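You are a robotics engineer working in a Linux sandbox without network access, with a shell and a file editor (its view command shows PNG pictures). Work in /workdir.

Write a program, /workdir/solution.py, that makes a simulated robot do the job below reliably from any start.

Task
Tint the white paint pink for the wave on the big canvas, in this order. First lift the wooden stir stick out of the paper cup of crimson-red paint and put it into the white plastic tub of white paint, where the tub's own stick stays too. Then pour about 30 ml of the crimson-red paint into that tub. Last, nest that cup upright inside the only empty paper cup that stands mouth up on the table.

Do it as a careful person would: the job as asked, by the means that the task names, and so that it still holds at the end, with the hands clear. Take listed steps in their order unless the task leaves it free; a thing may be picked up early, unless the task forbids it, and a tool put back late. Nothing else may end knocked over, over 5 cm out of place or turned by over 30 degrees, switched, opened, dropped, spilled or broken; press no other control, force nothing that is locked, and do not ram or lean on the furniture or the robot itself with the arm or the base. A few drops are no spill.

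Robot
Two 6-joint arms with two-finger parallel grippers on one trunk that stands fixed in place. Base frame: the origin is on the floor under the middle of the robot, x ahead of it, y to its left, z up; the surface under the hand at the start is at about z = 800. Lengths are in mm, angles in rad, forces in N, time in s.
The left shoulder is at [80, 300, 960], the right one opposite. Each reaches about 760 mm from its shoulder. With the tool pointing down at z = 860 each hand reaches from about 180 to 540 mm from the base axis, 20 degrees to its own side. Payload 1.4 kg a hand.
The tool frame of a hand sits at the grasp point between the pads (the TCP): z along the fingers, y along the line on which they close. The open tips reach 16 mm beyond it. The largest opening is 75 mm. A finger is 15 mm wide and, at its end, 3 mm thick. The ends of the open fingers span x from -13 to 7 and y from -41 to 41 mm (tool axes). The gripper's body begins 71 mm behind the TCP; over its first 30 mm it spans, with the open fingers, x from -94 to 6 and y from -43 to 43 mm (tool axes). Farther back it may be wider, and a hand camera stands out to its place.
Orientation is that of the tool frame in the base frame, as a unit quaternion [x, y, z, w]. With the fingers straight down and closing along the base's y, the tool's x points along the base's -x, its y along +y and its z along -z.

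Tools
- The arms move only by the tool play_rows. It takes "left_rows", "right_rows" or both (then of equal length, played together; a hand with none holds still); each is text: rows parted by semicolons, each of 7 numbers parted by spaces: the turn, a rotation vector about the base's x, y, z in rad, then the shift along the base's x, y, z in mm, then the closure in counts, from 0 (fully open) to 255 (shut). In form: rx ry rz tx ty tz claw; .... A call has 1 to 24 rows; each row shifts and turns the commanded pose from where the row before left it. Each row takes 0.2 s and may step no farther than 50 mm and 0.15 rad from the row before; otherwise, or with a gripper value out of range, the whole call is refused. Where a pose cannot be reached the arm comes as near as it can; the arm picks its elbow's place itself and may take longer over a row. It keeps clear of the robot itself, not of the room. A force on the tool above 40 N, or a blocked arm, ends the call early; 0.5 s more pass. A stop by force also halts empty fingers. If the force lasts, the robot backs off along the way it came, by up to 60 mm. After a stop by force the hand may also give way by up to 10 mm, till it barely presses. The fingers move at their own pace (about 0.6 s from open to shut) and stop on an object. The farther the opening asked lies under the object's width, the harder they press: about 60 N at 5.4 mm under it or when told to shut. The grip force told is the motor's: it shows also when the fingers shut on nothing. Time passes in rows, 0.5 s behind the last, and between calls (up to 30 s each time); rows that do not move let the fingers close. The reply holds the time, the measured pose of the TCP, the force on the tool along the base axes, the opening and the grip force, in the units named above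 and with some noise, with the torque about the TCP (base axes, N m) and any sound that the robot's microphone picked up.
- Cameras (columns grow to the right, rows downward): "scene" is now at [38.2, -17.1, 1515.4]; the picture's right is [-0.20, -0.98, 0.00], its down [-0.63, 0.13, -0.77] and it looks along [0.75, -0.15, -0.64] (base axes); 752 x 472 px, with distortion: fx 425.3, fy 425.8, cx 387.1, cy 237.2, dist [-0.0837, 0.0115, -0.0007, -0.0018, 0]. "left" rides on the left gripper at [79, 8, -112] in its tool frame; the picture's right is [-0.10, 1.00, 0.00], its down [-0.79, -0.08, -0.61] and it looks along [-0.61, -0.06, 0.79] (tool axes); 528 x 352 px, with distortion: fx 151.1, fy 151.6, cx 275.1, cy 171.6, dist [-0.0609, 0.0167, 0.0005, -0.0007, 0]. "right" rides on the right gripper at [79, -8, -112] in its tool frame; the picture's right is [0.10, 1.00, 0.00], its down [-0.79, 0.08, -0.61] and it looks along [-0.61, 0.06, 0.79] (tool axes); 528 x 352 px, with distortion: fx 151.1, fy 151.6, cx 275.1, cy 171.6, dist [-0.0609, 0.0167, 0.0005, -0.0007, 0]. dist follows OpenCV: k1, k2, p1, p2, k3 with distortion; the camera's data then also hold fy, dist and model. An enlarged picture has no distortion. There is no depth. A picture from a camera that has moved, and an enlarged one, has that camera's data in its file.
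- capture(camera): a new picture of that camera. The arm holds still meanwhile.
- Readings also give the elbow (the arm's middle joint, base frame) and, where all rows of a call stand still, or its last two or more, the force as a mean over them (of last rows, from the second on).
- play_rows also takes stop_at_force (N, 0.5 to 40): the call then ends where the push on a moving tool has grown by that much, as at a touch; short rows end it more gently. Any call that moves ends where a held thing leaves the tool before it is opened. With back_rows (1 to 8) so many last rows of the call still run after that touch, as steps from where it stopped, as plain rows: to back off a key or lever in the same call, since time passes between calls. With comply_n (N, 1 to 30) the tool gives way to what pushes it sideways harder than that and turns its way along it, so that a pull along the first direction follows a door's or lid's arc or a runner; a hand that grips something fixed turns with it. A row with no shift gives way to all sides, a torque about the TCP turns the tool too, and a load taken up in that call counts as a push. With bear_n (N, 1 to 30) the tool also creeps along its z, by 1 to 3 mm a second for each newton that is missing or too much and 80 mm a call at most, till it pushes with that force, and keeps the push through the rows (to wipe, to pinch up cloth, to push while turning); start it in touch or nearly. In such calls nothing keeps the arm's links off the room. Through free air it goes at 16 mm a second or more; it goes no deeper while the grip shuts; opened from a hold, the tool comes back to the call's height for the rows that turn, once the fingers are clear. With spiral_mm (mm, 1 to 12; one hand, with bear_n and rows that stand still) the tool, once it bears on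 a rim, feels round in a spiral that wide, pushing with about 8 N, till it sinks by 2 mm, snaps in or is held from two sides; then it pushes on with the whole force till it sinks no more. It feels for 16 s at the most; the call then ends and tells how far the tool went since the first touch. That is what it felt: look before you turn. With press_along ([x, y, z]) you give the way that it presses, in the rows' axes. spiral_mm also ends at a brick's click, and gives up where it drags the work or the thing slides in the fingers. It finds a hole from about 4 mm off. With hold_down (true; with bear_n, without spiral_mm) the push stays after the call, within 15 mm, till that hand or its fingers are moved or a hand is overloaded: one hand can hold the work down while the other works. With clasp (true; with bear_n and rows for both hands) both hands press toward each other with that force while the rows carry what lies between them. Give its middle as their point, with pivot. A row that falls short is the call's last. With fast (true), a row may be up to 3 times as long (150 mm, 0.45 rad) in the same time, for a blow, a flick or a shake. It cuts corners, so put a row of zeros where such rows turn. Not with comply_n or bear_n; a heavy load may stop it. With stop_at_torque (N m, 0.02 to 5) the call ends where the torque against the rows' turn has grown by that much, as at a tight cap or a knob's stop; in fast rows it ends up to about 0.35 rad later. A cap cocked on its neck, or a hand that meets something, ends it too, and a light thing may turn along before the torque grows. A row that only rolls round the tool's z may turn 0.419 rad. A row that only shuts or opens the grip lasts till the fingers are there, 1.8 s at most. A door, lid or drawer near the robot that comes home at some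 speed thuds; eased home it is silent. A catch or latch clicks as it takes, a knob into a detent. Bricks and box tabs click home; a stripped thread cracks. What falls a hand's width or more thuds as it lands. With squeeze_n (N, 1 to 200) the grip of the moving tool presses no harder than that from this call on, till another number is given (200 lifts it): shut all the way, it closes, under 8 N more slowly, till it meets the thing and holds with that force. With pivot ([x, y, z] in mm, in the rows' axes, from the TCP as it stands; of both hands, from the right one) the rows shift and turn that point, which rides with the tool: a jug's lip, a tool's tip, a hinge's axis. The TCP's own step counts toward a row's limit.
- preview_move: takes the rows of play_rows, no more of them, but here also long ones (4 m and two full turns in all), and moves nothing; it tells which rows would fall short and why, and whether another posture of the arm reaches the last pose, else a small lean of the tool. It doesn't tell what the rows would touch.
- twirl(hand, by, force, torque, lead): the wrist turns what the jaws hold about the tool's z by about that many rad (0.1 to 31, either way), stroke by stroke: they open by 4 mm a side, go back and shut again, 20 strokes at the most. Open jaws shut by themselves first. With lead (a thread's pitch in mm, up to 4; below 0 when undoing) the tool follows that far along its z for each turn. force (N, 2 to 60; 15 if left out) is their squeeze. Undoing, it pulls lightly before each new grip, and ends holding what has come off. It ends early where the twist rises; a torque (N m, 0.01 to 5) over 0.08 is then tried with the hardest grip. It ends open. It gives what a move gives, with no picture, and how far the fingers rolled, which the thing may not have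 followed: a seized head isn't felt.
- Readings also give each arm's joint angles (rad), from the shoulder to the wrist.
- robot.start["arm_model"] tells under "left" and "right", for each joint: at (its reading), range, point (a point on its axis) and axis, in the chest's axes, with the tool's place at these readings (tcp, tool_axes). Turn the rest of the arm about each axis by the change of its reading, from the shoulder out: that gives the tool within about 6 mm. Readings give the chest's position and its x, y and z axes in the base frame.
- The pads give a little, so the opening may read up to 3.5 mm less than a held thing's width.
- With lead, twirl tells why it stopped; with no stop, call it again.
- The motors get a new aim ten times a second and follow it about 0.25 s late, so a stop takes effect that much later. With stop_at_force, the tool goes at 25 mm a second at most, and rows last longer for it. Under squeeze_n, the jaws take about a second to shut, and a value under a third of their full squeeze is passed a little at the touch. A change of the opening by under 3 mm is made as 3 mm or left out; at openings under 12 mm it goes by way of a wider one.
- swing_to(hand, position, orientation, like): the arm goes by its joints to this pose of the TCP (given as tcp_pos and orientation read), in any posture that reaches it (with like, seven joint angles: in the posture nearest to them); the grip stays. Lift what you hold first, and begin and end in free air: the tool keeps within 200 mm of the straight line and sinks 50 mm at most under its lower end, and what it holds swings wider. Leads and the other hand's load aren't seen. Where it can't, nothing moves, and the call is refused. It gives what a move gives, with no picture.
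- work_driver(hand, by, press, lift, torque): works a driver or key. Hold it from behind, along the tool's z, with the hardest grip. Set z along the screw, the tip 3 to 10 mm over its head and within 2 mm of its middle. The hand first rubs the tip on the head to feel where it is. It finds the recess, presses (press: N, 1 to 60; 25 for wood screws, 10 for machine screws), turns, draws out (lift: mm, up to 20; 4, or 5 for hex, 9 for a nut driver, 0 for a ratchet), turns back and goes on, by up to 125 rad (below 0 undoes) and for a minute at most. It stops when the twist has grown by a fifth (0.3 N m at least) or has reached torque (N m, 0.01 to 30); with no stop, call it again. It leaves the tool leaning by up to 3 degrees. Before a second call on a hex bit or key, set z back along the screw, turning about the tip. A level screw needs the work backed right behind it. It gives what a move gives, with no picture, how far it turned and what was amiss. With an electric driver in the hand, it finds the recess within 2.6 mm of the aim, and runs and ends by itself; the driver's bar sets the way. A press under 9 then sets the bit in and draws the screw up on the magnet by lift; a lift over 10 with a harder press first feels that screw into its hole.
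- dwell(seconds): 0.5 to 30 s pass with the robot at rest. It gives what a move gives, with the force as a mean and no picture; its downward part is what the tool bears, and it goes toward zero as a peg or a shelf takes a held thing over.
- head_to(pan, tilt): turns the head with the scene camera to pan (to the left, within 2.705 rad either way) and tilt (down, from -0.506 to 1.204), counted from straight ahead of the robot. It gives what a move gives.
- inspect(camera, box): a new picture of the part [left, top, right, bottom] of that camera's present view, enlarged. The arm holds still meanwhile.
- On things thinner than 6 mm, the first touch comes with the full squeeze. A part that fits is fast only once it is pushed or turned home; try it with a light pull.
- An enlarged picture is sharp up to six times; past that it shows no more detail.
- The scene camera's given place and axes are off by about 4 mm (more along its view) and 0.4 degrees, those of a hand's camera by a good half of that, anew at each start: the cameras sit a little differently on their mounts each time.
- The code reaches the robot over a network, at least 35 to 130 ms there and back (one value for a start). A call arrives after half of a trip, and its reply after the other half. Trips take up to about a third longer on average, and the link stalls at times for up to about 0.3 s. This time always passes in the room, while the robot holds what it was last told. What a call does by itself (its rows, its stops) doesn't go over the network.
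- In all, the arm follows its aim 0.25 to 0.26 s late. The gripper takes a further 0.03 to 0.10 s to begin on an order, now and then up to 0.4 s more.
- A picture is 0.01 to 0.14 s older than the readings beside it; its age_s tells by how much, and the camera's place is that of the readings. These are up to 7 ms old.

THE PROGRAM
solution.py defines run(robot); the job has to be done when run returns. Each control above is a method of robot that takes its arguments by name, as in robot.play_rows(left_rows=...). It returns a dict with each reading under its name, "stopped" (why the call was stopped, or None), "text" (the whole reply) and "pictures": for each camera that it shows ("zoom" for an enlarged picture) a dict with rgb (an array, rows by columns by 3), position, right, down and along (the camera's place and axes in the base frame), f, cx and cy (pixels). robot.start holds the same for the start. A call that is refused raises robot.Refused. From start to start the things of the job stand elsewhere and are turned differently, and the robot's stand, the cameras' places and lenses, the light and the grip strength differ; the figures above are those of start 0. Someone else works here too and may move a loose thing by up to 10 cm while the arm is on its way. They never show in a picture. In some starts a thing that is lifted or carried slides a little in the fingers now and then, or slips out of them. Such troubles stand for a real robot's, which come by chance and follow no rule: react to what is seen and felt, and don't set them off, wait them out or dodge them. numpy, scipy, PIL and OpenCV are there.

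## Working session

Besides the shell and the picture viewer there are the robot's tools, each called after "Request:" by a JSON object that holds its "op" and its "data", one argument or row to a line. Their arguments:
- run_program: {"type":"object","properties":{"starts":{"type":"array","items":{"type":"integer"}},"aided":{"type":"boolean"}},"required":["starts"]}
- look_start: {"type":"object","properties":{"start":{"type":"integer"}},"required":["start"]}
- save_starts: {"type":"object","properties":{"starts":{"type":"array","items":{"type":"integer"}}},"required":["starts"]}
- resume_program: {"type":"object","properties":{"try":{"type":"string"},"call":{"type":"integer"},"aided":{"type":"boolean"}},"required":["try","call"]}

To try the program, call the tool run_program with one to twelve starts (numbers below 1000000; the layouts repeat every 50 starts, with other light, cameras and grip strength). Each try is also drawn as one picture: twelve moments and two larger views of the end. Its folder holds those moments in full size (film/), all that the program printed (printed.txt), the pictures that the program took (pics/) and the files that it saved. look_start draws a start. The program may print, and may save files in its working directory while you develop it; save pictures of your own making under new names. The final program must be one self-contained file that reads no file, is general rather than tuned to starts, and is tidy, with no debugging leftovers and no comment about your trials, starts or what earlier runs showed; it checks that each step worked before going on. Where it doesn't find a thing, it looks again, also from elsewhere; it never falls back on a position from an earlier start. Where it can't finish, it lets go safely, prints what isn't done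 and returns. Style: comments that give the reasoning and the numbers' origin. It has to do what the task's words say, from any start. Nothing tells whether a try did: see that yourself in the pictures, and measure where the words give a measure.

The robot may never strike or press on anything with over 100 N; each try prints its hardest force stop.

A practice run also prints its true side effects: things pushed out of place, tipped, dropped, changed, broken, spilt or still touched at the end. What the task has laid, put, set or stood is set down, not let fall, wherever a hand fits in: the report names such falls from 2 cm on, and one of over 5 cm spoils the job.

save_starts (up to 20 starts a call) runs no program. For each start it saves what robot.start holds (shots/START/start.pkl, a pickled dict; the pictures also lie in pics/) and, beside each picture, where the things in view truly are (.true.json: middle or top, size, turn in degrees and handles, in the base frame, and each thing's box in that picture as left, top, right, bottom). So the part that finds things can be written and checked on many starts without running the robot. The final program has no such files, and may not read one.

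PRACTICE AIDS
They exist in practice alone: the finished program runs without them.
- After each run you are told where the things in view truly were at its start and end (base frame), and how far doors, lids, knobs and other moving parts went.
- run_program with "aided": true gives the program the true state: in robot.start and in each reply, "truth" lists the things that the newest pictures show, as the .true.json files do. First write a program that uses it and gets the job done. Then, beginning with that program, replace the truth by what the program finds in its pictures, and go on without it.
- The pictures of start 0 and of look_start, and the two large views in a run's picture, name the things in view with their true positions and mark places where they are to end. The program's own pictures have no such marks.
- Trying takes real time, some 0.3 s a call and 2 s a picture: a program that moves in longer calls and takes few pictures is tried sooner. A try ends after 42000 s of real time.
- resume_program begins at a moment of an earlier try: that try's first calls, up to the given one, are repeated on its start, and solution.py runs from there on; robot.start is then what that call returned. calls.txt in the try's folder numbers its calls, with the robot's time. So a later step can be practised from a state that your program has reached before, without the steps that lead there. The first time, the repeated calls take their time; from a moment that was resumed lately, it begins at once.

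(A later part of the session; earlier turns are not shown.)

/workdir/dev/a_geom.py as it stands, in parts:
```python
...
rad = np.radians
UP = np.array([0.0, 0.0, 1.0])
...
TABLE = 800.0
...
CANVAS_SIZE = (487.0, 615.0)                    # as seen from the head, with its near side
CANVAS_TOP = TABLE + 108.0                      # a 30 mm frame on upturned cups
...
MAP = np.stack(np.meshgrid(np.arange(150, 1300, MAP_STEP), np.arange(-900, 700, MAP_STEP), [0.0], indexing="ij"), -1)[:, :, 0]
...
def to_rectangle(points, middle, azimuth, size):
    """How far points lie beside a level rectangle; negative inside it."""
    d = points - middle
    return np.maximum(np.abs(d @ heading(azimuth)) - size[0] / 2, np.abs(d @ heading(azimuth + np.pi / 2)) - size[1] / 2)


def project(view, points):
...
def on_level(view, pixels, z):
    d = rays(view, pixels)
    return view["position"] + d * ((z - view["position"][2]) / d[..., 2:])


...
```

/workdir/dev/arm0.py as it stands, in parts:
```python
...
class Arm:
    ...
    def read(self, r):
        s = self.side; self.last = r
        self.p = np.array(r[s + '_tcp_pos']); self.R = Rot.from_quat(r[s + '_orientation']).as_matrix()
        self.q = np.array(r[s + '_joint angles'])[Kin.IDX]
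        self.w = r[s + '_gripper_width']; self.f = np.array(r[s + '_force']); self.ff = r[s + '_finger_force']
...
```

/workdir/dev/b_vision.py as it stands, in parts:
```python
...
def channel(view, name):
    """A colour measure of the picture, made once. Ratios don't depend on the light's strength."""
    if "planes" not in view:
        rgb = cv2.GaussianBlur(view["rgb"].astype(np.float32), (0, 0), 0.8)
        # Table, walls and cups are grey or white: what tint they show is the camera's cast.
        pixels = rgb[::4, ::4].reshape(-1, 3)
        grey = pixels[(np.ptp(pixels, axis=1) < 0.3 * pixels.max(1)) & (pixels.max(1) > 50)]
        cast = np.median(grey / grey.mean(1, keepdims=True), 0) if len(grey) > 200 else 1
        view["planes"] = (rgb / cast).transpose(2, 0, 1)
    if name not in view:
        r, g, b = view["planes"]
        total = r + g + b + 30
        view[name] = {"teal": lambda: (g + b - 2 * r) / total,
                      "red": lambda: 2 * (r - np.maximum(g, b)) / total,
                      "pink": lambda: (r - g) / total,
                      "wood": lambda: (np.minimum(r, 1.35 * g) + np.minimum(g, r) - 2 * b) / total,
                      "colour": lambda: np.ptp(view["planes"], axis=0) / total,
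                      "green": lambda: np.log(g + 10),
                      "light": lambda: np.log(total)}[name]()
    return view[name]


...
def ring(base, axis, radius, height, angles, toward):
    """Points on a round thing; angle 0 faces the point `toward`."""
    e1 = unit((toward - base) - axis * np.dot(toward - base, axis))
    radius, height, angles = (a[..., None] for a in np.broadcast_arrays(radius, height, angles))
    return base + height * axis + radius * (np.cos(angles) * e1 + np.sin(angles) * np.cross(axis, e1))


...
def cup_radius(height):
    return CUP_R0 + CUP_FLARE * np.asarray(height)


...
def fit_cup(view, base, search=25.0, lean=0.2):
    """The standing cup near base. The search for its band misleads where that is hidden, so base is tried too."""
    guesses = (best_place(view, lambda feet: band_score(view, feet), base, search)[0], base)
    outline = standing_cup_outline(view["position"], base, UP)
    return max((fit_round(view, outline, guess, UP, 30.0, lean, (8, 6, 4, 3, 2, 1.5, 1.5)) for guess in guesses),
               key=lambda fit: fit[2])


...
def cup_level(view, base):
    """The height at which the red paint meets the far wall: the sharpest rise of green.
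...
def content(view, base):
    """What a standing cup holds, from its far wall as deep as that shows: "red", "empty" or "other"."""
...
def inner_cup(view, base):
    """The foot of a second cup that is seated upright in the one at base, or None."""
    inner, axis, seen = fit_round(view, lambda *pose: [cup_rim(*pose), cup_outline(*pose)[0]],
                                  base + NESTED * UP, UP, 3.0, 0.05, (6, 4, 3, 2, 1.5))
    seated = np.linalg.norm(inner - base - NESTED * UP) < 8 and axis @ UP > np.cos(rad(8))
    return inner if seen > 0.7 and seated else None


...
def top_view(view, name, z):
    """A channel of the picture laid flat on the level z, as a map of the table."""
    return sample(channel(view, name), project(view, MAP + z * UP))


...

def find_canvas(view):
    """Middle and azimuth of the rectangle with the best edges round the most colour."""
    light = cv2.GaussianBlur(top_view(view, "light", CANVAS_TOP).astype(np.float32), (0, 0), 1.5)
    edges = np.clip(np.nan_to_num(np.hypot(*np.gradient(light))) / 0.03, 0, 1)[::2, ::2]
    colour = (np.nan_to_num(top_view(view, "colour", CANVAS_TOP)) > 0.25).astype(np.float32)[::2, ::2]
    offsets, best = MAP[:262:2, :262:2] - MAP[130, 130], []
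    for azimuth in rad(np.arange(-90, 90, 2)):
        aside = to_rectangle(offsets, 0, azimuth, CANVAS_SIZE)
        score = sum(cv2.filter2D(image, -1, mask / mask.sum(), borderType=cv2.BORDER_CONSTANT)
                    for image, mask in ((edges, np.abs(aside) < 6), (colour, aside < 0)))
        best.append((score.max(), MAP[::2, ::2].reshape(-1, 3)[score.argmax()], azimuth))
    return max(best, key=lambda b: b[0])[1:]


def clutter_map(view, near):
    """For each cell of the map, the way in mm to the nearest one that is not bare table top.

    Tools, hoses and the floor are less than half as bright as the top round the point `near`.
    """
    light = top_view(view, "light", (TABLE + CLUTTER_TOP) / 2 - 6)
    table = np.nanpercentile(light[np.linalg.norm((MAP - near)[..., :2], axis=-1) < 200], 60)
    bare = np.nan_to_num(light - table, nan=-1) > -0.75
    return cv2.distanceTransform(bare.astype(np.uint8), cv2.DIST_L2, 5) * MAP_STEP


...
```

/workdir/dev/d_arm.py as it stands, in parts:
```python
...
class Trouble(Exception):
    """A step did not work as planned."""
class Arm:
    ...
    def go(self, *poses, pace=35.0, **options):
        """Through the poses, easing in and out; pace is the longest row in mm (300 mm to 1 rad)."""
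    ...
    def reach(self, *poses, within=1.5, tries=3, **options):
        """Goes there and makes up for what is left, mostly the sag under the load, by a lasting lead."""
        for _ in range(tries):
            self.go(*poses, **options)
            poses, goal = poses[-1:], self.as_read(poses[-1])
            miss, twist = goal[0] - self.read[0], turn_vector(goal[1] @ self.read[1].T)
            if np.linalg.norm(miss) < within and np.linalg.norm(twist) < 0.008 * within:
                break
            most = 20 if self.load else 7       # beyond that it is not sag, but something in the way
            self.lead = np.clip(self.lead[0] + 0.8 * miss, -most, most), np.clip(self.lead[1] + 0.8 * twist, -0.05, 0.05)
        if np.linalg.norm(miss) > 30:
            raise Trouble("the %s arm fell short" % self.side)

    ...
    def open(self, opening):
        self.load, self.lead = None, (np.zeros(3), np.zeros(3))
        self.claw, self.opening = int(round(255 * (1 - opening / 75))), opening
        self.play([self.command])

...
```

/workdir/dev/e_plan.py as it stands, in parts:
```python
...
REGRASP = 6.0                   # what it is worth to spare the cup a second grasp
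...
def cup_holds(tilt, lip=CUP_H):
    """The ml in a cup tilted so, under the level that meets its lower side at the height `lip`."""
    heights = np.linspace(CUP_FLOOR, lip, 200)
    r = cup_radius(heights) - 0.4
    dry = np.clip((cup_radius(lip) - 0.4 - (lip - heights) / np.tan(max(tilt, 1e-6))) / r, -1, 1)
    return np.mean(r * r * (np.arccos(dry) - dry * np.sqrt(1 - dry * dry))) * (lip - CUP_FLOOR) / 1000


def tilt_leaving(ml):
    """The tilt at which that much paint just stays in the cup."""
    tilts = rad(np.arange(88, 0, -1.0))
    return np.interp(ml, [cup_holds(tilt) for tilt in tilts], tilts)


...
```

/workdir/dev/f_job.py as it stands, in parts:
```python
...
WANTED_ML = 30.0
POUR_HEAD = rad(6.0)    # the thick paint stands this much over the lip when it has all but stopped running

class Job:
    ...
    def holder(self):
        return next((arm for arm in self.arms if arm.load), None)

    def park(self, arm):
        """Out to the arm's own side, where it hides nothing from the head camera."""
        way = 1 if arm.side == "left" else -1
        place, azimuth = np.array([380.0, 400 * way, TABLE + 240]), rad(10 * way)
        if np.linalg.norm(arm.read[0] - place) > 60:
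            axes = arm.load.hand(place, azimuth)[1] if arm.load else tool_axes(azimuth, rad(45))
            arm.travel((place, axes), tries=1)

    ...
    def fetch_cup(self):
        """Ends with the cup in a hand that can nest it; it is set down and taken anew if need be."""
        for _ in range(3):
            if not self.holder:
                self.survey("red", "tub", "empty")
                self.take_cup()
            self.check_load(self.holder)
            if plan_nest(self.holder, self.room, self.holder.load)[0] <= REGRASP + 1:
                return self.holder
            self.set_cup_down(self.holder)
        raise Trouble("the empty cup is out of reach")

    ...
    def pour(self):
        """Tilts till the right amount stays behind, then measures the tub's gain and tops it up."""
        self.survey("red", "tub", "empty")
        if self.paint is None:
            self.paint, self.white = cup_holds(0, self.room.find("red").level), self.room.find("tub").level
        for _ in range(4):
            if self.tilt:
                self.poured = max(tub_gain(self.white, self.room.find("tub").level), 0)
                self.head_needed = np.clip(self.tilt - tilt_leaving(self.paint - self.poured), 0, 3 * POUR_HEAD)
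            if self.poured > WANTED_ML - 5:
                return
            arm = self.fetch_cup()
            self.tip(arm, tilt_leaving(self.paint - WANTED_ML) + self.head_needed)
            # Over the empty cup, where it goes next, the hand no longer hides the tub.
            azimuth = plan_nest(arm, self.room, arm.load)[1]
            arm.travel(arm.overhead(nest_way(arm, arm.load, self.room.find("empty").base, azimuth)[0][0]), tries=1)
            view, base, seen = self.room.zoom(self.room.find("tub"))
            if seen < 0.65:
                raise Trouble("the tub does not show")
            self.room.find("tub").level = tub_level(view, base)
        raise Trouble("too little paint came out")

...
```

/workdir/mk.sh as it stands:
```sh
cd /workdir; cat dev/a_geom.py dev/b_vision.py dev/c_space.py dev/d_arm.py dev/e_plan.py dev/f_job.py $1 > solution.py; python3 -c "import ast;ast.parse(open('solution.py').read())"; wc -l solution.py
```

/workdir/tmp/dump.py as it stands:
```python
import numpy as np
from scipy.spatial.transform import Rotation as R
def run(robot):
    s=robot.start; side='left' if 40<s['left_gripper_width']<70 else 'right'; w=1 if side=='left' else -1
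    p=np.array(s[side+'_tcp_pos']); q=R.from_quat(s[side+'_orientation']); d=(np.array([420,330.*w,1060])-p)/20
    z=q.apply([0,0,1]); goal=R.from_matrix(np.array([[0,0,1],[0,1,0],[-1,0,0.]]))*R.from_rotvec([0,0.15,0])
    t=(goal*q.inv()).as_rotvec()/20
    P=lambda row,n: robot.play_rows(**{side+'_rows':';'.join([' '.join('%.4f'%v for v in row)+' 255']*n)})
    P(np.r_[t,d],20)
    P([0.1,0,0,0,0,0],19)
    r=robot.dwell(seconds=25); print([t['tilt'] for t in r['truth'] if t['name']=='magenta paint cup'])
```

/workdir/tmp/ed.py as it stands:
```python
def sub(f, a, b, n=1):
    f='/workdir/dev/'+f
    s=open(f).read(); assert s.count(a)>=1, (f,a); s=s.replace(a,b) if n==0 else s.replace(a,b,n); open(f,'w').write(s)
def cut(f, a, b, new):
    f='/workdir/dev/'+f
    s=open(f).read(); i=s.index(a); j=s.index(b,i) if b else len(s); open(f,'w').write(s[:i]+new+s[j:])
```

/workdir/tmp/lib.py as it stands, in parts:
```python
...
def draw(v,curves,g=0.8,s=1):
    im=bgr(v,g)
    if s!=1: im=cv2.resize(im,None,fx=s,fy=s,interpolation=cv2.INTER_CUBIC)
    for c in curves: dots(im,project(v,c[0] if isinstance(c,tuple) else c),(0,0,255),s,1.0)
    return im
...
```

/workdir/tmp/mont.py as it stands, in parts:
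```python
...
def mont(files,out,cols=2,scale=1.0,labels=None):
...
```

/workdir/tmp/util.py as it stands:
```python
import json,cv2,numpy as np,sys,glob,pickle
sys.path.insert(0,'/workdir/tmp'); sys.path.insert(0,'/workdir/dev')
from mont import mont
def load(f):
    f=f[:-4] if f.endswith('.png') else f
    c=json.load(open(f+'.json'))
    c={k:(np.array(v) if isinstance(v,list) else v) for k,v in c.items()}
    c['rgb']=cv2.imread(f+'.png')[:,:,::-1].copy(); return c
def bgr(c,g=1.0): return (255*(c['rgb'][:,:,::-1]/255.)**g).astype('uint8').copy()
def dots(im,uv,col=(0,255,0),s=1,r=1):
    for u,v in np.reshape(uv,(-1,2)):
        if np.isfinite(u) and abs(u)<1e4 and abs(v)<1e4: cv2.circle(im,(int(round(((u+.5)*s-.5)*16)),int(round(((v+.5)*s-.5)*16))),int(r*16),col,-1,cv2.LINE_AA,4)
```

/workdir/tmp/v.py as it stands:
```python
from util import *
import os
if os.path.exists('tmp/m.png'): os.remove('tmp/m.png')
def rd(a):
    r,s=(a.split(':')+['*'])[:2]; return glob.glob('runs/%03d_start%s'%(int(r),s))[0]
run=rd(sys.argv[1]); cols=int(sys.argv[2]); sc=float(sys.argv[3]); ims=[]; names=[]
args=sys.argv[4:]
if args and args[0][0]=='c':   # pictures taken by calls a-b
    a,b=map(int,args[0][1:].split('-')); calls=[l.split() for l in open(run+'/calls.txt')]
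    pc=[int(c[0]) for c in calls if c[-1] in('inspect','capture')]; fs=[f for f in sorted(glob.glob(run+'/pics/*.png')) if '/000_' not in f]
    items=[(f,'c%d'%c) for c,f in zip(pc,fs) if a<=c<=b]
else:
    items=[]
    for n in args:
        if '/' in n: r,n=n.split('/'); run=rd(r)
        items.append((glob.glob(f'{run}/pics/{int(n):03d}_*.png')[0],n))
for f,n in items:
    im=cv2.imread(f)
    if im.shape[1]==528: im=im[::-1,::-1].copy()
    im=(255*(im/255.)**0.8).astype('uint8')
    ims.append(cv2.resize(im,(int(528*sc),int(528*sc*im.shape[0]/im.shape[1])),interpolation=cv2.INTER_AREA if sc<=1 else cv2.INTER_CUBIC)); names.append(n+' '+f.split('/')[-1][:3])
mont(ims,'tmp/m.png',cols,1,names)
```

```bash
cd /workdir/tmp && python3 - <<'EOF'
from ed import *
cut('b_vision.py','def find_canvas(','def clutter_map(','''def find_canvas(view):
    """Middle and azimuth of the rectangle with the best edges round the most violet on a pale ground."""
    light = cv2.GaussianBlur(top_view(view, "light", CANVAS_TOP).astype(np.float32), (0, 0), 1.5)
    edges = np.clip(np.nan_to_num(np.hypot(*np.gradient(light))) / 0.03, 0, 1)[::2, ::2]
    violet = np.nan_to_num(top_view(view, "violet", CANVAS_TOP)) > 0.08
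    dark = np.nan_to_num(light - np.nanpercentile(light, 90)) < -0.75
    face = np.where(violet, 1, -1 * dark).astype(np.float32)[::2, ::2]
    offsets, best = MAP[:262:2, :262:2] - MAP[130, 130], []
    for azimuth in rad(np.arange(-90, 90, 2)):
        aside = to_rectangle(offsets, 0, azimuth, CANVAS_SIZE)
        score = sum(cv2.filter2D(image, -1, mask / mask.sum(), borderType=cv2.BORDER_CONSTANT)
                    for image, mask in ((edges, np.abs(aside) < 6), (face, aside < 0)))
        best.append((score.max(), MAP[::2, ::2].reshape(-1, 3)[score.argmax()], azimuth))
    return max(best, key=lambda b: b[0])[1:]


''')
sub('b_vision.py','''                      "pink": lambda''','''                      "violet": lambda: (b - g) / total,
                      "pink": lambda''')
EOF
cd /workdir; cat > tmp/t3.py <<'EOF'
from lib import *
import re
def red(s):
    T=json.load(open(glob.glob(f'shots/{s%50}/pics/*scene.true.json')[0]))['things']; return np.array([x for x in T if x['name']=='magenta paint cup'][0]['centre'][:2])
for d in sorted(glob.glob('runs/0*')):
    if int(d[5:8])<int(sys.argv[1]): continue
    s=int(d.split('start')[1]); fs=[f for f in sorted(glob.glob(d+'/pics/*scene.png')) if '/000_' not in f][:1]
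    for f in fs:
        m,a=find_canvas(load(f)); print(d[5:],(m[:2]-red(s)).round(),round(np.degrees(a)),end=' | ')
print()
for s in range(0,40,1):
    m,a=find_canvas(load(f'shots/{s}/pics/000_scene.png')); print(s,(m[:2]-red(s)).round(),round(np.degrees(a)),end=' | ')
EOF
python3 tmp/t3.py 9
```

```text
009_start1 [ 147. -383.] 0 | 009_start14 [ 143. -371.] 0 | 009_start15 [ 171. -387.] 0 | 009_start20 [ 169. -395.] 0 | 009_start26 [ 119. -371.] 2 | 009_start30 [ 155. -385.] 0 | 009_start33 [ 145. -377.] 0 | 009_start37 [ 129. -379.] -2 | 009_start38 [ 159. -403.] 0 | 009_start8 [ 133. -365.] 0 | 010_start8 [ 133. -365.] 0 | 011_start8 [ 133. -359.] -2 | 012_start1 [ 147. -383.] 0 | 012_start8 [ 133. -365.] 0 | 015_start1 [ 147. -383.] 0 | 015_start8 [ 133. -365.] 0 | 027_start0 [ 153. -381.] 0 | 027_start10 [ 165. -371.] 0 | 027_start15 [ 171. -387.] 0 | 027_start2 [ 147. -375.] 0 | 028_start0 [ 153. -381.] 0 | 028_start10 [ 165. -371.] 0 | 028_start15 [ 171. -387.] 0 | 028_start2 [ 147. -375.] 0 | 028_start5 [ 141. -367.] 0 | 028_start7 [ 143. -383.] 0 | 
0 [ 147. -381.] 0 | 1 [ 69. -17.] -88 | 2 [ 147. -375.] 0 | 3 [ 353. -375.] 0 | 4 [ 143. -371.] 0 | 5 [-135.  -25.] -88 | 6 [281. -11.] -90 | 7 [ 143. -383.] 0 | 8 [313. -17.] -90 | 9 [ 69. -17.] -88 | 10 [ 81. -11.] -88 | 11 [ 165. -383.] 0 | 12 [337. -11.] -90 | 13 [ 141. -371.] 0 | 14 [ 137. -371.] 0 | 15 [ 177. -393.] 0 | 16 [ 77. -17.] -90 | 17 [301. -17.] -90 | 18 [-113.  -23.] -90 | 19 [-135.  -29.] -90 | 20 [-131.  -23.] -90 | 21 [ 135. -371.] 0 | 22 [ 161. -385.] 0 | 23 [ 151. -389.] 0 | 24 [ 159. -377.] 0 | 25 [ 139. -377.] 0 | 26 [ 119. -365.] 0 | 27 [ 149. -379.] 0 | 28 [-133.  -25.] -90 | 29 [ 141. -387.] 0 | 30 [161. -91.] 0 | 31 [341. -25.] -90 | 32 [313. -11.] -90 | 33 [ 133. -377.] 0 | 34 [311. -19.]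 -90 | 35 [ 147. -377.] 0 | 36 [305. -11.] -90 | 37 [-141.  -31.] -90 | 38 [ 75. -37.] -90 | 39 [307. -17.] -90 | 
```

```bash
cd /workdir && awk '$1>=60 && $1<=100' runs/028_start0/log.txt | cut -c1-190 | grep -v survey; python3 tmp/v.py 28:0 3 0.8 c66-88
```

```text
 63 reach r [ 649.7 -174.9  998.4] az45 p33 miss [-0.8 -0.8  0.2] tw [-0.2  0.3 -0.2] lead [0. 0. 0.] slack 32
 66    weak fit_round 0.63
 66    weak fit_round 0.63
 66   sight [-1.5  6.8  4.2] ax [-0.9 -0.1] off [ 4.4 -6.4 -3.4] twist [-0.1  0.9  0. ] tcp-base [-43.8 -54.6 195.6]
 68 reach r [ 666.8 -157.7  932.1] az45 p33 miss [-0.6 -0.8 -0. ] tw [ 0.1 -0.1  0.1] lead [0. 0. 0.] slack 48
 70    weak fit_round 0.59
 70    weak fit_round 0.59
 70   sight [ 0.3 -1.1  0.6] ax [-0.2 -0.2] off [ 4.5 -4.9 -3.7] twist [-0.3  1.  -0. ] tcp-base [-31.1 -29.8 131.5]
 72    TRUTH large wet canvas [849.0, -499.0, 889.0] 90.0 0 [874.0, 905.0]
 73 reach r [ 671.6 -152.9  889.8] az45 p33 miss [0.6 2.2 6.1] tw [ 0.1 -0.6  0.3] lead [-4.9 -2.9 -7. ] slack 54
 75    weak fit_round 0.79
 75    weak fit_round 0.79
 75   sight [ 0.6  0.9 -2.9] ax [1.6 0.4] off [ 1.1 -6.5 -1.8] twist [ 0.1 -0.6 -0. ] tcp-base [-29.2 -26.   97.1]
 76    TRUTH large wet canvas [848.0, -498.0, 892.0] 90.0 0 [876.0, 907.0]
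 78    TRUTH large wet canvas [847.0, -496.0, 888.0] 90.0 0 [872.0, 904.0]
 78 reach r [ 684.6 -139.8  877.8] az45 p33 miss [ 2.2  0.1 11.1] tw [ 0.1 -1.1  0.4] lead [-7.  -3.3 -7. ] slack 32
 80    weak fit_round 0.44
 80    weak fit_round 0.64
 80   sight [ 1.4 -3.5  0.1] ax [-1.7 -0.5] off [ 2.4 -2.2 -1.5] twist [-0.4  1.1 -0. ] tcp-base [-9.7 -8.4 88.7]
 81    TRUTH large wet canvas [846.0, -496.0, 891.0] 90.0 0 [876.0, 907.0]
 83    TRUTH large wet canvas [845.0, -494.0, 887.0] 90.0 0 [871.0, 904.0]
 83 reach r [ 695.2 -129.1  868. ] az45 p33 miss [ 2.7  1.5 16.5] tw [ 0.  -1.7  0.4] lead [-7. -7. -7.] slack 31
 85    weak fit_round 0.6
 85    weak fit_round 0.6
 85   sight [ 5.6  3.8 -1.9] ax [-4.1 -1.1] off [ 3.  -4.4  0.6] twist [-1.4  5.2  0. ] tcp-base [ 0.5 -2.6 86.4]
 88 shut r 61.2 [ 697.8 -130.1  886.2] az46 p35
 89    TRUTH magenta paint cup [642.0, -164.0, 929.0] 91.0 6 [886.0, 973.0]
 89    TRUTH large wet canvas [844.0, -493.0, 893.0] 90.0 0 [878.0, 908.0]
 90    weak fit_round 0.7
 90   load cup [65.3  3.3 49.5] [ -3.3 -40.6] w 61.2
 91    TRUTH magenta paint cup [629.0, -169.0, 964.0] 90.0 9 [920.0, 1008.0]
 92    TRUTH magenta paint cup [624.0, -91.0, 962.0] 40.0 2 [921.0, 1003.0]
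 93    TRUTH magenta paint cup [627.0, -90.0, 845.0] 40.0 2 [804.0, 886.0]
 94    TRUTH magenta paint cup [638.0, -84.0, 848.0] 41.0 5 [805.0, 891.0]
 95    TRUTH magenta paint cup [643.0, -83.0, 857.0] 41.0 6 [813.0, 902.0]
 95 reach r [642.5 -86.2 906.8] az-10 p41 miss [-0.  -1.4  0.1] tw [-0.1 -0.   0. ] lead [ 4.8 -0.3 12.7] slack 48
 96    TRUTH magenta paint cup [644.0, -83.0, 841.0] 41.0 5 [798.0, 884.0]
 96 release cup [641.9 -86.8 806.7] tilt 1.6
 96   true [644.0, -83.0, 841.0] 5 [798.0, 884.0]
 97    TRUTH magenta paint cup [646.0, -81.0, 839.0] 44.0 0 [800.0, 878.0]
100 reach r [ 380. -400. 1040.] az-10 p45 miss [-1.4  1.6 -0.9] tw [-0.1  0.1  0. ] lead [ 1.1 -1.3  0.7] slack 192
```

View /workdir/tmp/m.png

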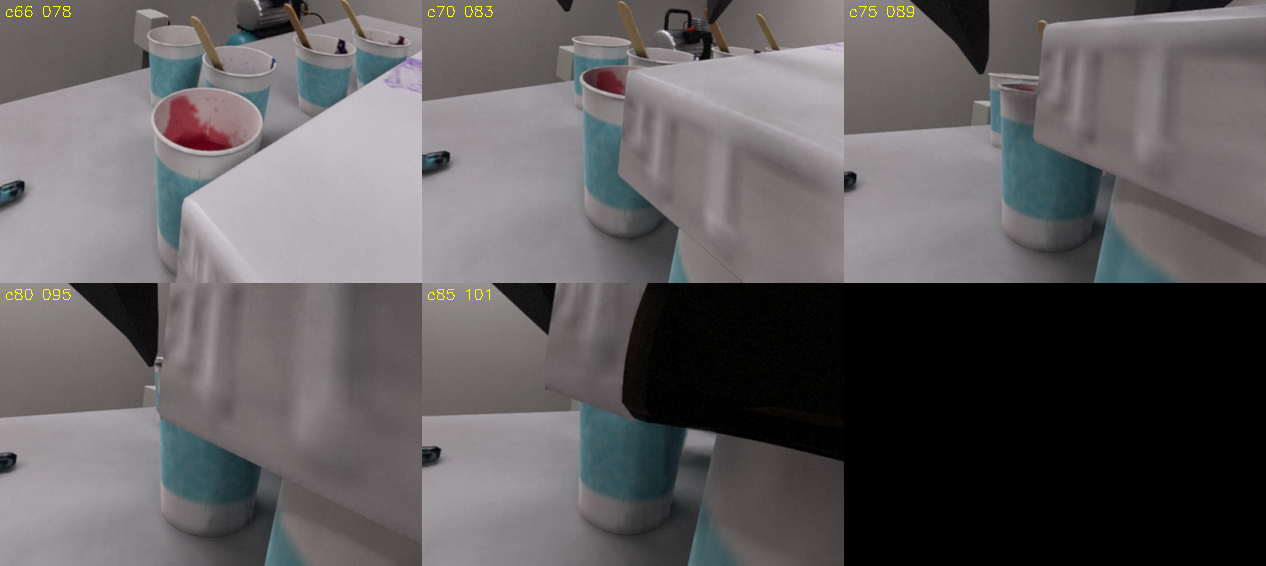

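```bash
cd /workdir; cat > tmp/t4.py <<'EOF'
from lib import *
new=find_canvas
src=open('dev_bak1/b_vision.py').read(); exec(src[src.index('def find_canvas('):src.index('def clutter_map(')])
src=open('dev/b_vision.py').read(); t=src[src.index('def find_canvas('):src.index('def clutter_map(')].replace('def find_canvas','def margin').replace("best.append((score.max(), MAP[::2, ::2].reshape(-1, 3)[score.argmax()], azimuth))","best.append(score)").replace("return max(best, key=lambda b: b[0])[1:]","S=np.max(best,0); m=MAP[::2,::2].reshape(-1,3)[S.argmax()]; return round(S.max(),2),round(S[np.linalg.norm(MAP[::2,::2]-m,axis=-1)>60].max(),2),round(S[np.linalg.norm(MAP[::2,::2]-m,axis=-1)>250].max(),2)"); exec(t)
for d in sorted(glob.glob('runs/02[78]*'))+sorted(glob.glob('runs/009*')):
    v=load([f for f in sorted(glob.glob(d+'/pics/*scene.png')) if '/000_' not in f][0])
    print(d[5:],'old',find_canvas(v)[0][:2],'new',new(v)[0][:2],margin(v))
EOF
python3 tmp/t4.py
```

```text
027_start0 old [966. 354.] new [ 846. -504.] (np.float32(1.12), np.float32(1.02), np.float32(0.84))
027_start10 old [ 858. -444.] new [ 858. -444.] (np.float32(1.23), np.float32(1.05), np.float32(0.84))
027_start15 old [ 864. -510.] new [ 864. -510.] (np.float32(1.2), np.float32(1.05), np.float32(0.83))
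027_start2 old [966. 360.] new [ 840. -498.] (np.float32(1.12), np.float32(1.02), np.float32(0.84))
028_start0 old [966. 354.] new [ 846. -504.] (np.float32(1.12), np.float32(1.03), np.float32(0.84))
028_start10 old [ 858. -444.] new [ 858. -444.] (np.float32(1.23), np.float32(1.05), np.float32(0.84))
028_start15 old [ 864. -510.] new [ 864. -510.] (np.float32(1.21), np.float32(1.05), np.float32(0.83))
028_start2 old [960. 360.] new [ 840. -498.] (np.float32(1.12), np.float32(1.02), np.float32(0.84))
028_start5 old [ 834. -390.] new [ 834. -390.] (np.float32(1.15), np.float32(1.01), np.float32(0.83))
028_start7 old [ 786. -456.] new [ 786. -456.] (np.float32(1.17), np.float32(1.03), np.float32(0.9))
009_start1 old [ 840. -456.] new [ 840. -456.] (np.float32(1.21), np.float32(1.02), np.float32(0.81))
009_start14 old [ 786. -444.] new [ 786. -444.] (np.float32(1.12), np.float32(0.98), np.float32(0.89))
009_start15 old [ 864. -510.] new [ 864. -510.] (np.float32(1.21), np.float32(1.05), np.float32(0.83))
009_start20 old [ 906. -468.] new [ 912. -468.] (np.float32(1.19), np.float32(1.0), np.float32(0.82))
009_start26 old [ 762. -444.] new [ 762. -444.] (np.float32(1.05), np.float32(0.92), np.float32(0.86))
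009_start30 old [ 798. -408.] new [ 798. -408.] (np.float32(1.13), np.float32(1.0), np.float32(0.86))
009_start33 old [ 882. -450.] new [ 888. -450.] (np.float32(1.25), np.float32(1.05), np.float32(0.85))
009_start37 old [ 822. -402.] new [ 822. -402.] (np.float32(1.14), np.float32(1.02), np.float32(0.84))
009_start38 old [ 852. -426.] new [ 852. -426.] (np.float32(1.19), np.float32(1.03), np.float32(0.83))
009_start8 old [ 726. -438.] new [ 726. -438.] (np.float32(1.01), np.float32(0.92), np.float32(0.92))
```

```bash
cd /workdir && cat > tmp/t5.py <<'EOF'
from lib import *
ims=[]
for d in ('runs/009_start8','runs/028_start0'):
    view=load([f for f in sorted(glob.glob(d+'/pics/*scene.png')) if '/000_' not in f][0])
    light = cv2.GaussianBlur(top_view(view, "light", CANVAS_TOP).astype(np.float32), (0, 0), 1.5)
    edges = np.clip(np.nan_to_num(np.hypot(*np.gradient(light))) / 0.03, 0, 1)
    violet = np.nan_to_num(top_view(view, "violet", CANVAS_TOP)) > 0.08
    dark = np.nan_to_num(light - np.nanpercentile(light, 90)) < -0.75
    uv=project(view,MAP+CANVAS_TOP*UP).astype('float32'); ims.append(cv2.remap(bgr(view,0.7),uv[...,0],uv[...,1],1)[::-1,::-1].copy())
    ims.append((np.dstack([violet,edges,dark&~violet])*255).astype('uint8')[::-1,::-1].copy())
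mont(ims,'tmp/m.png',2,1)
EOF
python3 tmp/t5.py
```

```text
(no output)
```

View /workdir/tmp/m.png

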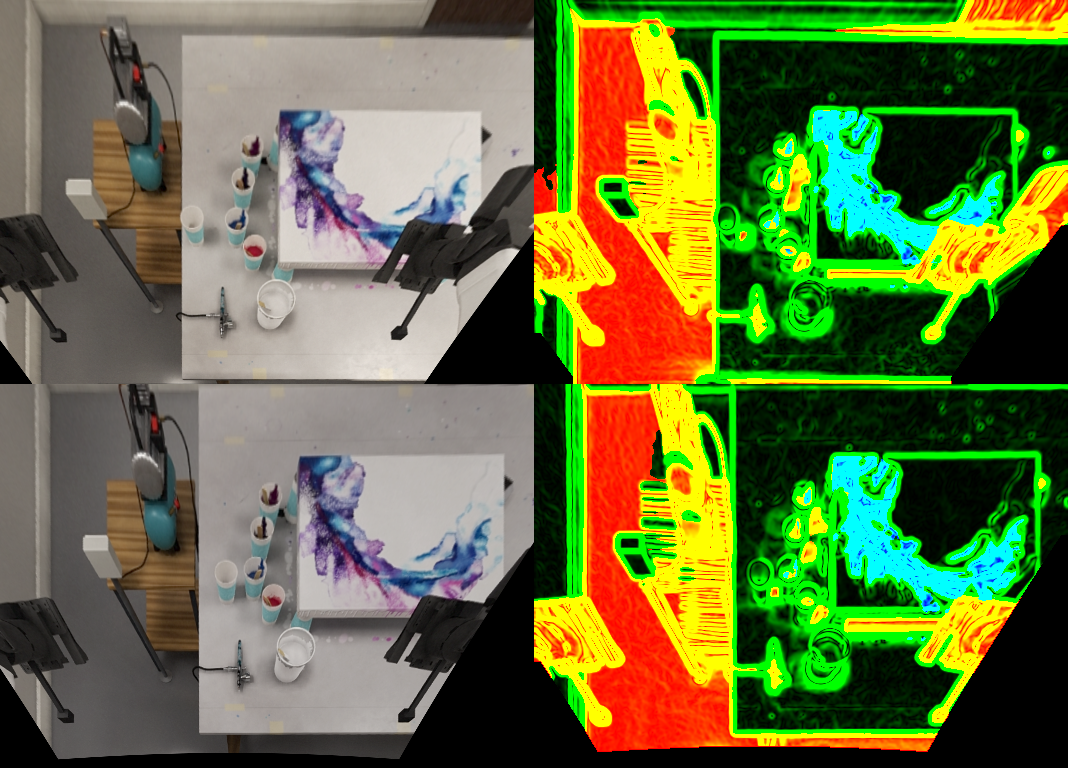

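```bash
cd /workdir/tmp && python3 - <<'EOF'
from ed import *
sub('b_vision.py','np.where(violet, 1, -1 * dark)','np.where(violet, 2, -1 * dark)')
sub('f_job.py','np.array([380.0, 400 * way, TABLE + 240])','np.array([320.0, 430 * way, TABLE + 240])')
sub('d_arm.py','''        if np.linalg.norm(miss) > 30:
            raise Trouble("the %s arm fell short" % self.side)''','''        if np.linalg.norm(miss) > (30 if tries == 1 else 9):
            raise Trouble("the %s arm fell short" % self.side)''')
EOF
cd /workdir; python3 tmp/t4.py | sed 's/np.float32//g'; grep -h ' reach ' runs/028*/log.txt | python3 -c "
import sys,re,numpy as np
for l in sys.stdin:
    m=np.array(re.search(r'miss \[(.*?)\]',l).group(1).split(),float)
    if np.linalg.norm(m)>7 and '380.' not in l[:30]: print(l[:110].strip())
" | head -30
```

```text
027_start0 old [966. 354.] new [ 846. -504.] ((1.41), (1.3), (1.03))
027_start10 old [ 858. -444.] new [ 858. -444.] ((1.53), (1.34), (1.04))
027_start15 old [ 864. -510.] new [ 864. -510.] ((1.49), (1.33), (1.03))
027_start2 old [966. 360.] new [ 840. -498.] ((1.4), (1.3), (1.05))
028_start0 old [966. 354.] new [ 846. -504.] ((1.41), (1.3), (1.03))
028_start10 old [ 858. -444.] new [ 858. -444.] ((1.53), (1.34), (1.04))
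028_start15 old [ 864. -510.] new [ 864. -510.] ((1.5), (1.34), (1.03))
028_start2 old [960. 360.] new [ 840. -498.] ((1.4), (1.3), (1.05))
028_start5 old [ 834. -390.] new [ 834. -390.] ((1.41), (1.26), (1.01))
028_start7 old [ 786. -456.] new [ 786. -456.] ((1.45), (1.31), (1.06))
009_start1 old [ 840. -456.] new [ 840. -456.] ((1.49), (1.29), (1.0))
009_start14 old [ 786. -444.] new [ 786. -444.] ((1.39), (1.24), (1.04))
009_start15 old [ 864. -510.] new [ 864. -510.] ((1.5), (1.33), (1.03))
009_start20 old [ 906. -468.] new [ 912. -468.] ((1.46), (1.27), (1.02))
009_start26 old [ 762. -444.] new [ 762. -444.] ((1.31), (1.19), (1.03))
009_start30 old [ 798. -408.] new [ 798. -408.] ((1.39), (1.26), (1.04))
009_start33 old [ 882. -450.] new [ 888. -450.] ((1.53), (1.33), (1.05))
009_start37 old [ 822. -402.] new [ 822. -402.] ((1.42), (1.31), (1.02))
009_start38 old [ 852. -426.] new [ 852. -426.] ((1.46), (1.3), (1.01))
009_start8 old [ 726. -438.] new [ 726. -438.] ((1.25), (1.15), (1.08))
78 reach r [ 684.6 -139.8  877.8] az45 p33 miss [ 2.2  0.1 11.1] tw [ 0.1 -1.1  0.4] lead [-7.  -3.3 -7. ] sl
83 reach r [ 695.2 -129.1  868. ] az45 p33 miss [ 2.7  1.5 16.5] tw [ 0.  -1.7  0.4] lead [-7. -7. -7.] slack
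132 reach l [ 492.5 -192.7 1010.4] az-47 p22 miss [ -2.1   3.4 -12. ] tw [ 1.4  1.4 -0.1] lead [ 1.7 -2.7  9.6
158 reach l [735.4  29.8 977.4] az-11 p18 miss [0.2 0.9 9.5] tw [-0.1 -0.6  0.2] lead [ 2.6 -1.3  5.6] slack 5
85 reach l [ 504.5 -142.3 1012. ] az-43 p18 miss [ -3.6   3.4 -15.7] tw [1.7 1.5 0.1] lead [ 3.2 -2.6 13.8] s
173 reach l [ 503.6 -191.1 1012.6] az-46 p18 miss [-1.5  0.7 -9.3] tw [0.6 1.3 0. ] lead [ 0.5 -1.1  4.5] slac
202 reach l [787.1  59.7 960.1] az-8 p13 miss [1.4 1.  7.5] tw [ 0.  -0.6  0.3] lead [-1.1 -2.1  6.8] slack 4
86 reach l [ 489.4  -93.9 1010.5] az-41 p22 miss [ -1.7   4.5 -12.2] tw [1.4 1.2 0.3] lead [ 2.9 -2.8 11.2] s
88 reach l [ 491.2  -92.5 1013.5] az-59 p24 miss [ 2.  -2.6  7.3] tw [-0.3 -1.2  0.2] lead [ 1.3 -0.8  5.3] s
84 reach l [ 438.1 -145.3 1010.7] az-48 p20 miss [ -2.6   3.  -14.3] tw [1.4 1.5 0. ] lead [ 1.1 -3.3 12.1] s
```

```bash
cd /workdir/tmp && python3 - <<'EOF'
from ed import *
sub('d_arm.py','''        for _ in range(tries):
            self.go(*poses, **options)''','''        most = 20 if self.load else 7           # a miss that outlasts such a lead is something in the way
        for _ in range(tries):
            self.go(*poses, **options)''')
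sub('d_arm.py','''            most = 20 if self.load else 7       # beyond that it is not sag, but something in the way
''','')
sub('d_arm.py','''(30 if tries == 1 else 9)''','''(7 if tries > 1 and np.abs(self.lead[0]).max() == most else 30)''')
EOF
cd /workdir; for s in 5 7 10; do grep -E 'shut l 5|tip:|poured' runs/028_start$s/log.txt | cut -c1-80; done; cp tmp/dump.py solution.py
```

```text
 82 shut l 58.8 [684.2 -19.5 867.8] az-15 p24
100 tip: paint 98.6 poured 0.0 aim 60.2 reached 59.9 true 59
119 tip: paint 98.6 poured 16.8 aim 63.5 reached 63.3 true 63
122 poured 34.6 err 7.9
 80 shut l 58.8 [635.7 -77.2 868.7] az-12 p21
 98 tip: paint 92.3 poured 0.0 aim 61.9 reached 61.8 true 64
101 poured 30.7 err 5.7
 81 shut l 59.5 [700.9 -69.  869.9] az-12 p19
 98 tip: paint 92.3 poured 0.0 aim 61.9 reached 61.9 true 62
117 tip: paint 92.3 poured 21.5 aim 64.3 reached 64.3 true 65
120 poured 30.0 err 8.4
```

Request:
{"op": "resume_program", "data": {
  "try": "028_start5",
  "call": 84,
  "aided": true
}}

```text
start 5: the simulator could not run this start; take another
```

Request:
{"op": "resume_program", "data": {
  "try": "028_start5",
  "call": 101,
  "aided": true
}}

```text
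start 5: the program ran to its end; ended at 176 s after 3 calls; force stops 0; side effects: magenta cup tipped; spilled 69 ml or g; magenta cup is still touched; something was spilt; picture: runs/030_start5/film.png
truly, at the start (base frame, mm): magenta stir stick middle [675.0, -12.0, 867.0], turned 148.0 degrees; white paint tub middle [510.0, -85.0, 854.0], turned 90.0 degrees; magenta paint cup middle [693.0, -23.0, 839.0], turned 90.0 degrees; empty paper cup middle [683.0, 118.0, 839.0], turned -157.0 degrees; white stir stick middle [507.0, -76.0, 861.0], turned 109.0 degrees; airbrush middle [522.0, 92.0, 808.0], turned 179.0 degrees; airbrush trigger middle [512.0, 65.0, 811.0], slid to -0.0 (shut 0.0, open 3.0); upturned paper cup middle [654.0, -128.0, 839.0], turned -50.0 degrees
truly, at the end (base frame, mm): magenta stir stick middle [495.0, -81.0, 863.0], turned 111.0 degrees; white paint tub middle [510.0, -85.0, 854.0], turned 90.0 degrees; magenta paint cup middle [409.0, 354.0, 1108.0], turned -143.0 degrees; empty paper cup middle [683.0, 118.0, 839.0], turned -157.0 degrees; airbrush middle [522.0, 92.0, 808.0], turned 179.0 degrees; white stir stick middle [510.0, -76.0, 861.0], turned 111.0 degrees; airbrush trigger middle [512.0, 65.0, 811.0], slid to -0.0 (shut 0.0, open 3.0); upturned paper cup middle [654.0, -672.0, 839.0], turned -50.0 degrees; upturned paper cup middle [654.0, -128.0, 839.0], turned -50.0 degrees
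truly, parts that move: airbrush trigger slides from 0 (shut) to 3 (open) mm: -0 at the start, -0 to -0 on the way, -0 at the end
[104]
```

Request:
{"op": "resume_program", "data": {
  "try": "028_start5",
  "call": 121,
  "aided": true
}}

```text
start 5: the program ran to its end; ended at 218 s after 3 calls; force stops 0; side effects: magenta cup tipped; spilled 37 ml or g; magenta cup is still touched; something was spilt; picture: runs/031_start5/film.png
truly, at the start (base frame, mm): magenta stir stick middle [675.0, -12.0, 867.0], turned 148.0 degrees; white paint tub middle [510.0, -85.0, 854.0], turned 90.0 degrees; magenta paint cup middle [693.0, -23.0, 839.0], turned 90.0 degrees; empty paper cup middle [683.0, 118.0, 839.0], turned -157.0 degrees; white stir stick middle [507.0, -76.0, 861.0], turned 109.0 degrees; airbrush middle [522.0, 92.0, 808.0], turned 179.0 degrees; airbrush trigger middle [512.0, 65.0, 811.0], slid to -0.0 (shut 0.0, open 3.0); upturned paper cup middle [654.0, -128.0, 839.0], turned -50.0 degrees
truly, at the end (base frame, mm): magenta stir stick middle [496.0, -81.0, 863.0], turned 111.0 degrees; white paint tub middle [510.0, -85.0, 854.0], turned 90.0 degrees; magenta paint cup middle [413.0, 356.0, 1080.0], turned -133.0 degrees; empty paper cup middle [683.0, 118.0, 839.0], turned -157.0 degrees; airbrush middle [522.0, 92.0, 808.0], turned 179.0 degrees; airbrush trigger middle [512.0, 65.0, 811.0], slid to -0.0 (shut 0.0, open 3.0); white stir stick middle [510.0, -75.0, 861.0], turned 111.0 degrees; upturned paper cup middle [654.0, -672.0, 839.0], turned -50.0 degrees; upturned paper cup middle [654.0, -128.0, 839.0], turned -50.0 degrees
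truly, parts that move: airbrush trigger slides from 0 (shut) to 3 (open) mm: -0 at the start, -0 to -0 on the way, -0 at the end
[111]
```

```bash
cd /workdir && cat > tmp/t6.py <<'EOF'
from lib import *
exec(open('dev/e_plan.py').read().split('# ---------------------------------------------------------------- paint')[1])
ims=[]
for r in sys.argv[1:]:
    fs=sorted(glob.glob(f'runs/{r}/pics/*.png')); last=max(i for i,f in enumerate(fs) if 'scene' in f)
    for f in fs[last+1:]:
        v=load(f); c=on_level(v,np.array([376,236.]),800+0.7*78)-0.7*78*UP
        b,_,seen=fit_cup(v,c,lean=1e-4); i=inner_cup(v,b) if seen>.6 else None
        if i is not None:
            l=cup_level(v,i); print(r,round(l,1),'left %.0f'%cup_holds(0,l))
            cs=[ring(i,UP,cup_radius(h)-.5,h,np.pi+np.array([-.9,-.8,.8,.9]),v['position']) for h in (20,25,30,35,40)]
            ims.append(draw(v,cs)[60:330,220:530].copy())
mont(ims,'tmp/m.png',4,1)
print([(t,round(cup_holds(rad(t)))) for t in range(50,72,2)])
EOF
python3 tmp/t6.py 028_start5 028_start7 028_start10 028_start0 028_start15 015_start8 015_start1
```

```text
028_start5 36.8 left 77
028_start7 24.3 left 44
028_start10 25.0 left 46
028_start0 22.0 left 39
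028_start15 23.4 left 42
015_start8 36.8 left 77
015_start1 24.8 left 46
[(50, 84), (52, 77), (54, 69), (56, 62), (58, 55), (60, 48), (62, 42), (64, 36), (66, 30), (68, 25), (70, 20)]
```

View /workdir/tmp/m.png

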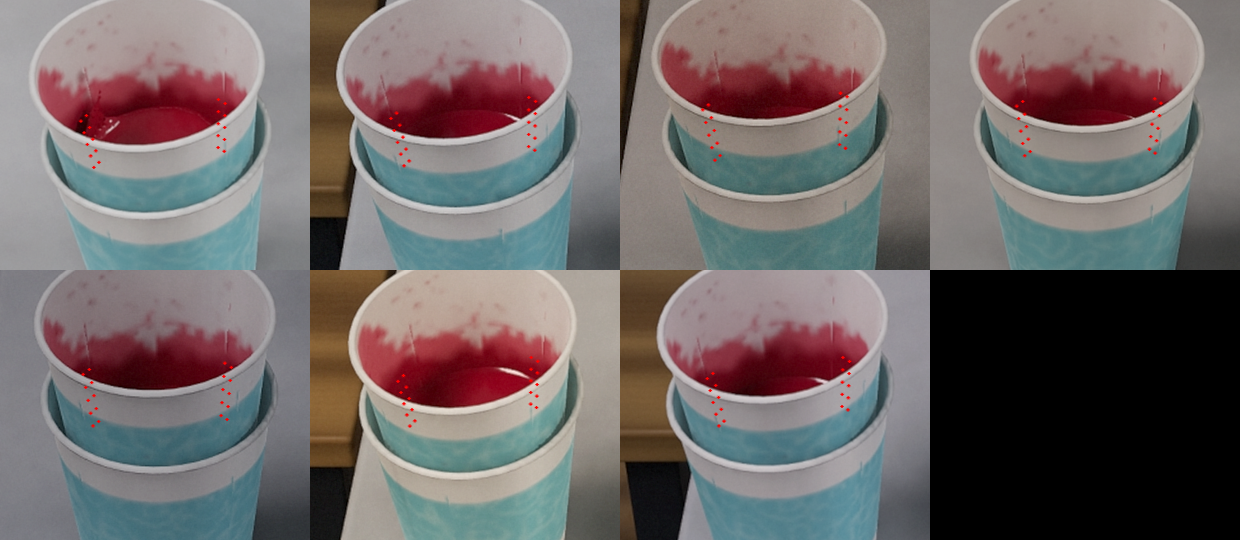

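```bash
cd /workdir && cat > tmp/t7.py <<'EOF'
from lib import *
exec(open('dev/e_plan.py').read().split('# ---------------------------------------------------------------- paint')[1])
ims=[]
def strip(v,b,name):
    hs=np.arange(60,14,-0.15); an=np.pi+np.linspace(-.9,.9,200)
    uv=project(v,ring(b,UP,cup_radius(hs[:,None])-.5,hs[:,None],an,v['position'])).astype('float32')
    im=cv2.remap(bgr(v,0.55),uv[...,0],uv[...,1],cv2.INTER_CUBIC)
    for h in range(15,60,5): y=int((60-h)/.15); cv2.line(im,(0,y),(12,y),(255,255,0)); cv2.putText(im,str(h),(13,y+4),0,.35,(255,255,0))
    cv2.putText(im,name,(40,12),0,.4,(0,0,0)); return im
for r in sys.argv[1:]:
    fs=sorted(glob.glob(f'runs/{r}/pics/*.png')); sc=[i for i,f in enumerate(fs) if 'scene' in f]
    for k,(a,nested) in enumerate(((sc[2],0),(sc[-1],1))):
        for f in fs[a+1:a+9]:
            v=load(f)
            if v['rgb'].shape[1]==528 or 'scene' in f: break
            c=on_level(v,np.array([376,236.]),800+0.7*78)-0.7*78*UP
            b,_,seen=fit_cup(v,c,lean=1e-4)
            if seen<.6: continue
            i=inner_cup(v,b) if nested else b if content(v,b)=='red' else None
            if i is not None: ims.append(strip(v,i,r[4:]+' %.1f'%cup_level(v,i))); break
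mont(ims,'tmp/m.png',6,1)
print([(h,round(cup_holds(0,h))) for h in range(22,52,2)])
EOF
python3 tmp/t7.py 028_start5 028_start7 028_start10 028_start0 015_start8 015_start1
```

```text
[(22, 39), (24, 44), (26, 49), (28, 54), (30, 59), (32, 64), (34, 69), (36, 75), (38, 80), (40, 86), (42, 91), (44, 97), (46, 103), (48, 109), (50, 115)]
```

View /workdir/tmp/m.png

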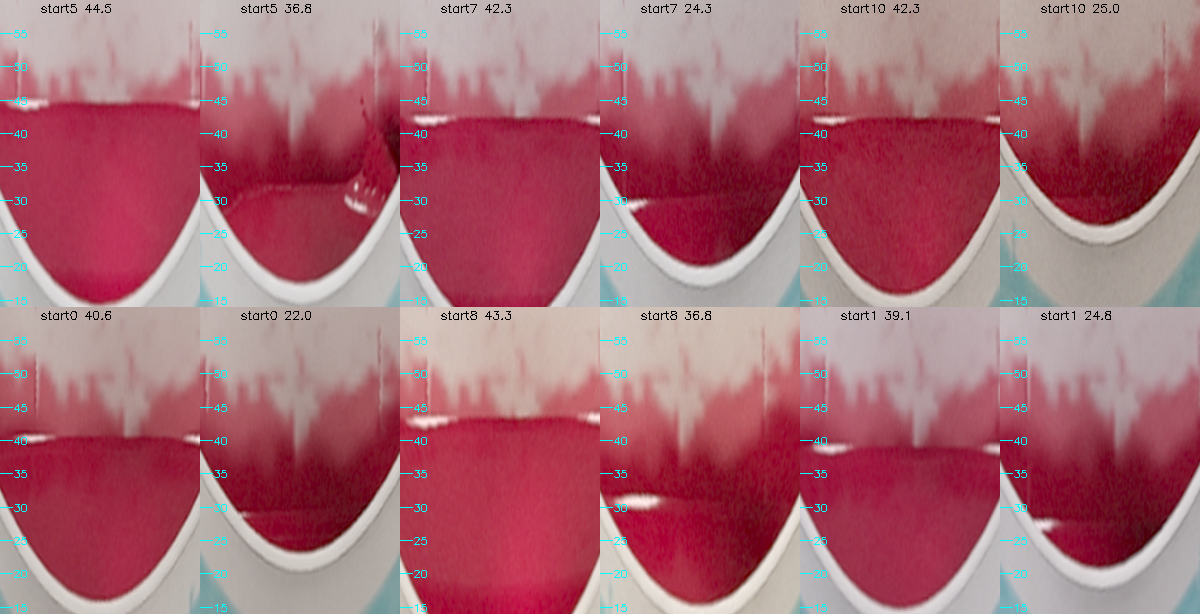

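```bash
cd /workdir/tmp && python3 - <<'EOF'
from ed import *
sub('f_job.py','''        for _ in range(3):
            if not self.holder:''','''        for most in (REGRASP + 1, REGRASP + 1, 100):
            if not self.holder:''')
sub('f_job.py','self.holder.load)[0] <= REGRASP + 1:','self.holder.load)[0] <= most:')
sub('f_job.py','''                self.head_needed = np.clip(self.tilt - tilt_leaving(self.paint - self.poured), 0, 3 * POUR_HEAD)
            if self.poured > WANTED_ML - 5:''','''                # A second pour runs on where the first left off, and so needs half a degree less.
                head = self.tilt - tilt_leaving(self.paint - self.poured) - rad(0.5)
                self.head_needed = np.clip(head, 0, 3 * POUR_HEAD)
            if self.poured > WANTED_ML - 4.5:''')
sub('f_job.py','POUR_HEAD = rad(6.0) ','POUR_HEAD = rad(6.4) ')
EOF
cd /workdir; sh mk.sh dev/z_dbg.py; python3 tmp/mock.py 2 8
```

```text
1534 solution.py
2 stick l az-32 p25; set az-57 p40; cup r az-15 p19; pour az14 as80 m18; nest az20 p16 h27 sl3 7s
8 stick l az-32 p25; set az-57 p40; cup l az-8 p28; pour az-52 as80 m18; nest az4 p28 h27 sl0 7s
```

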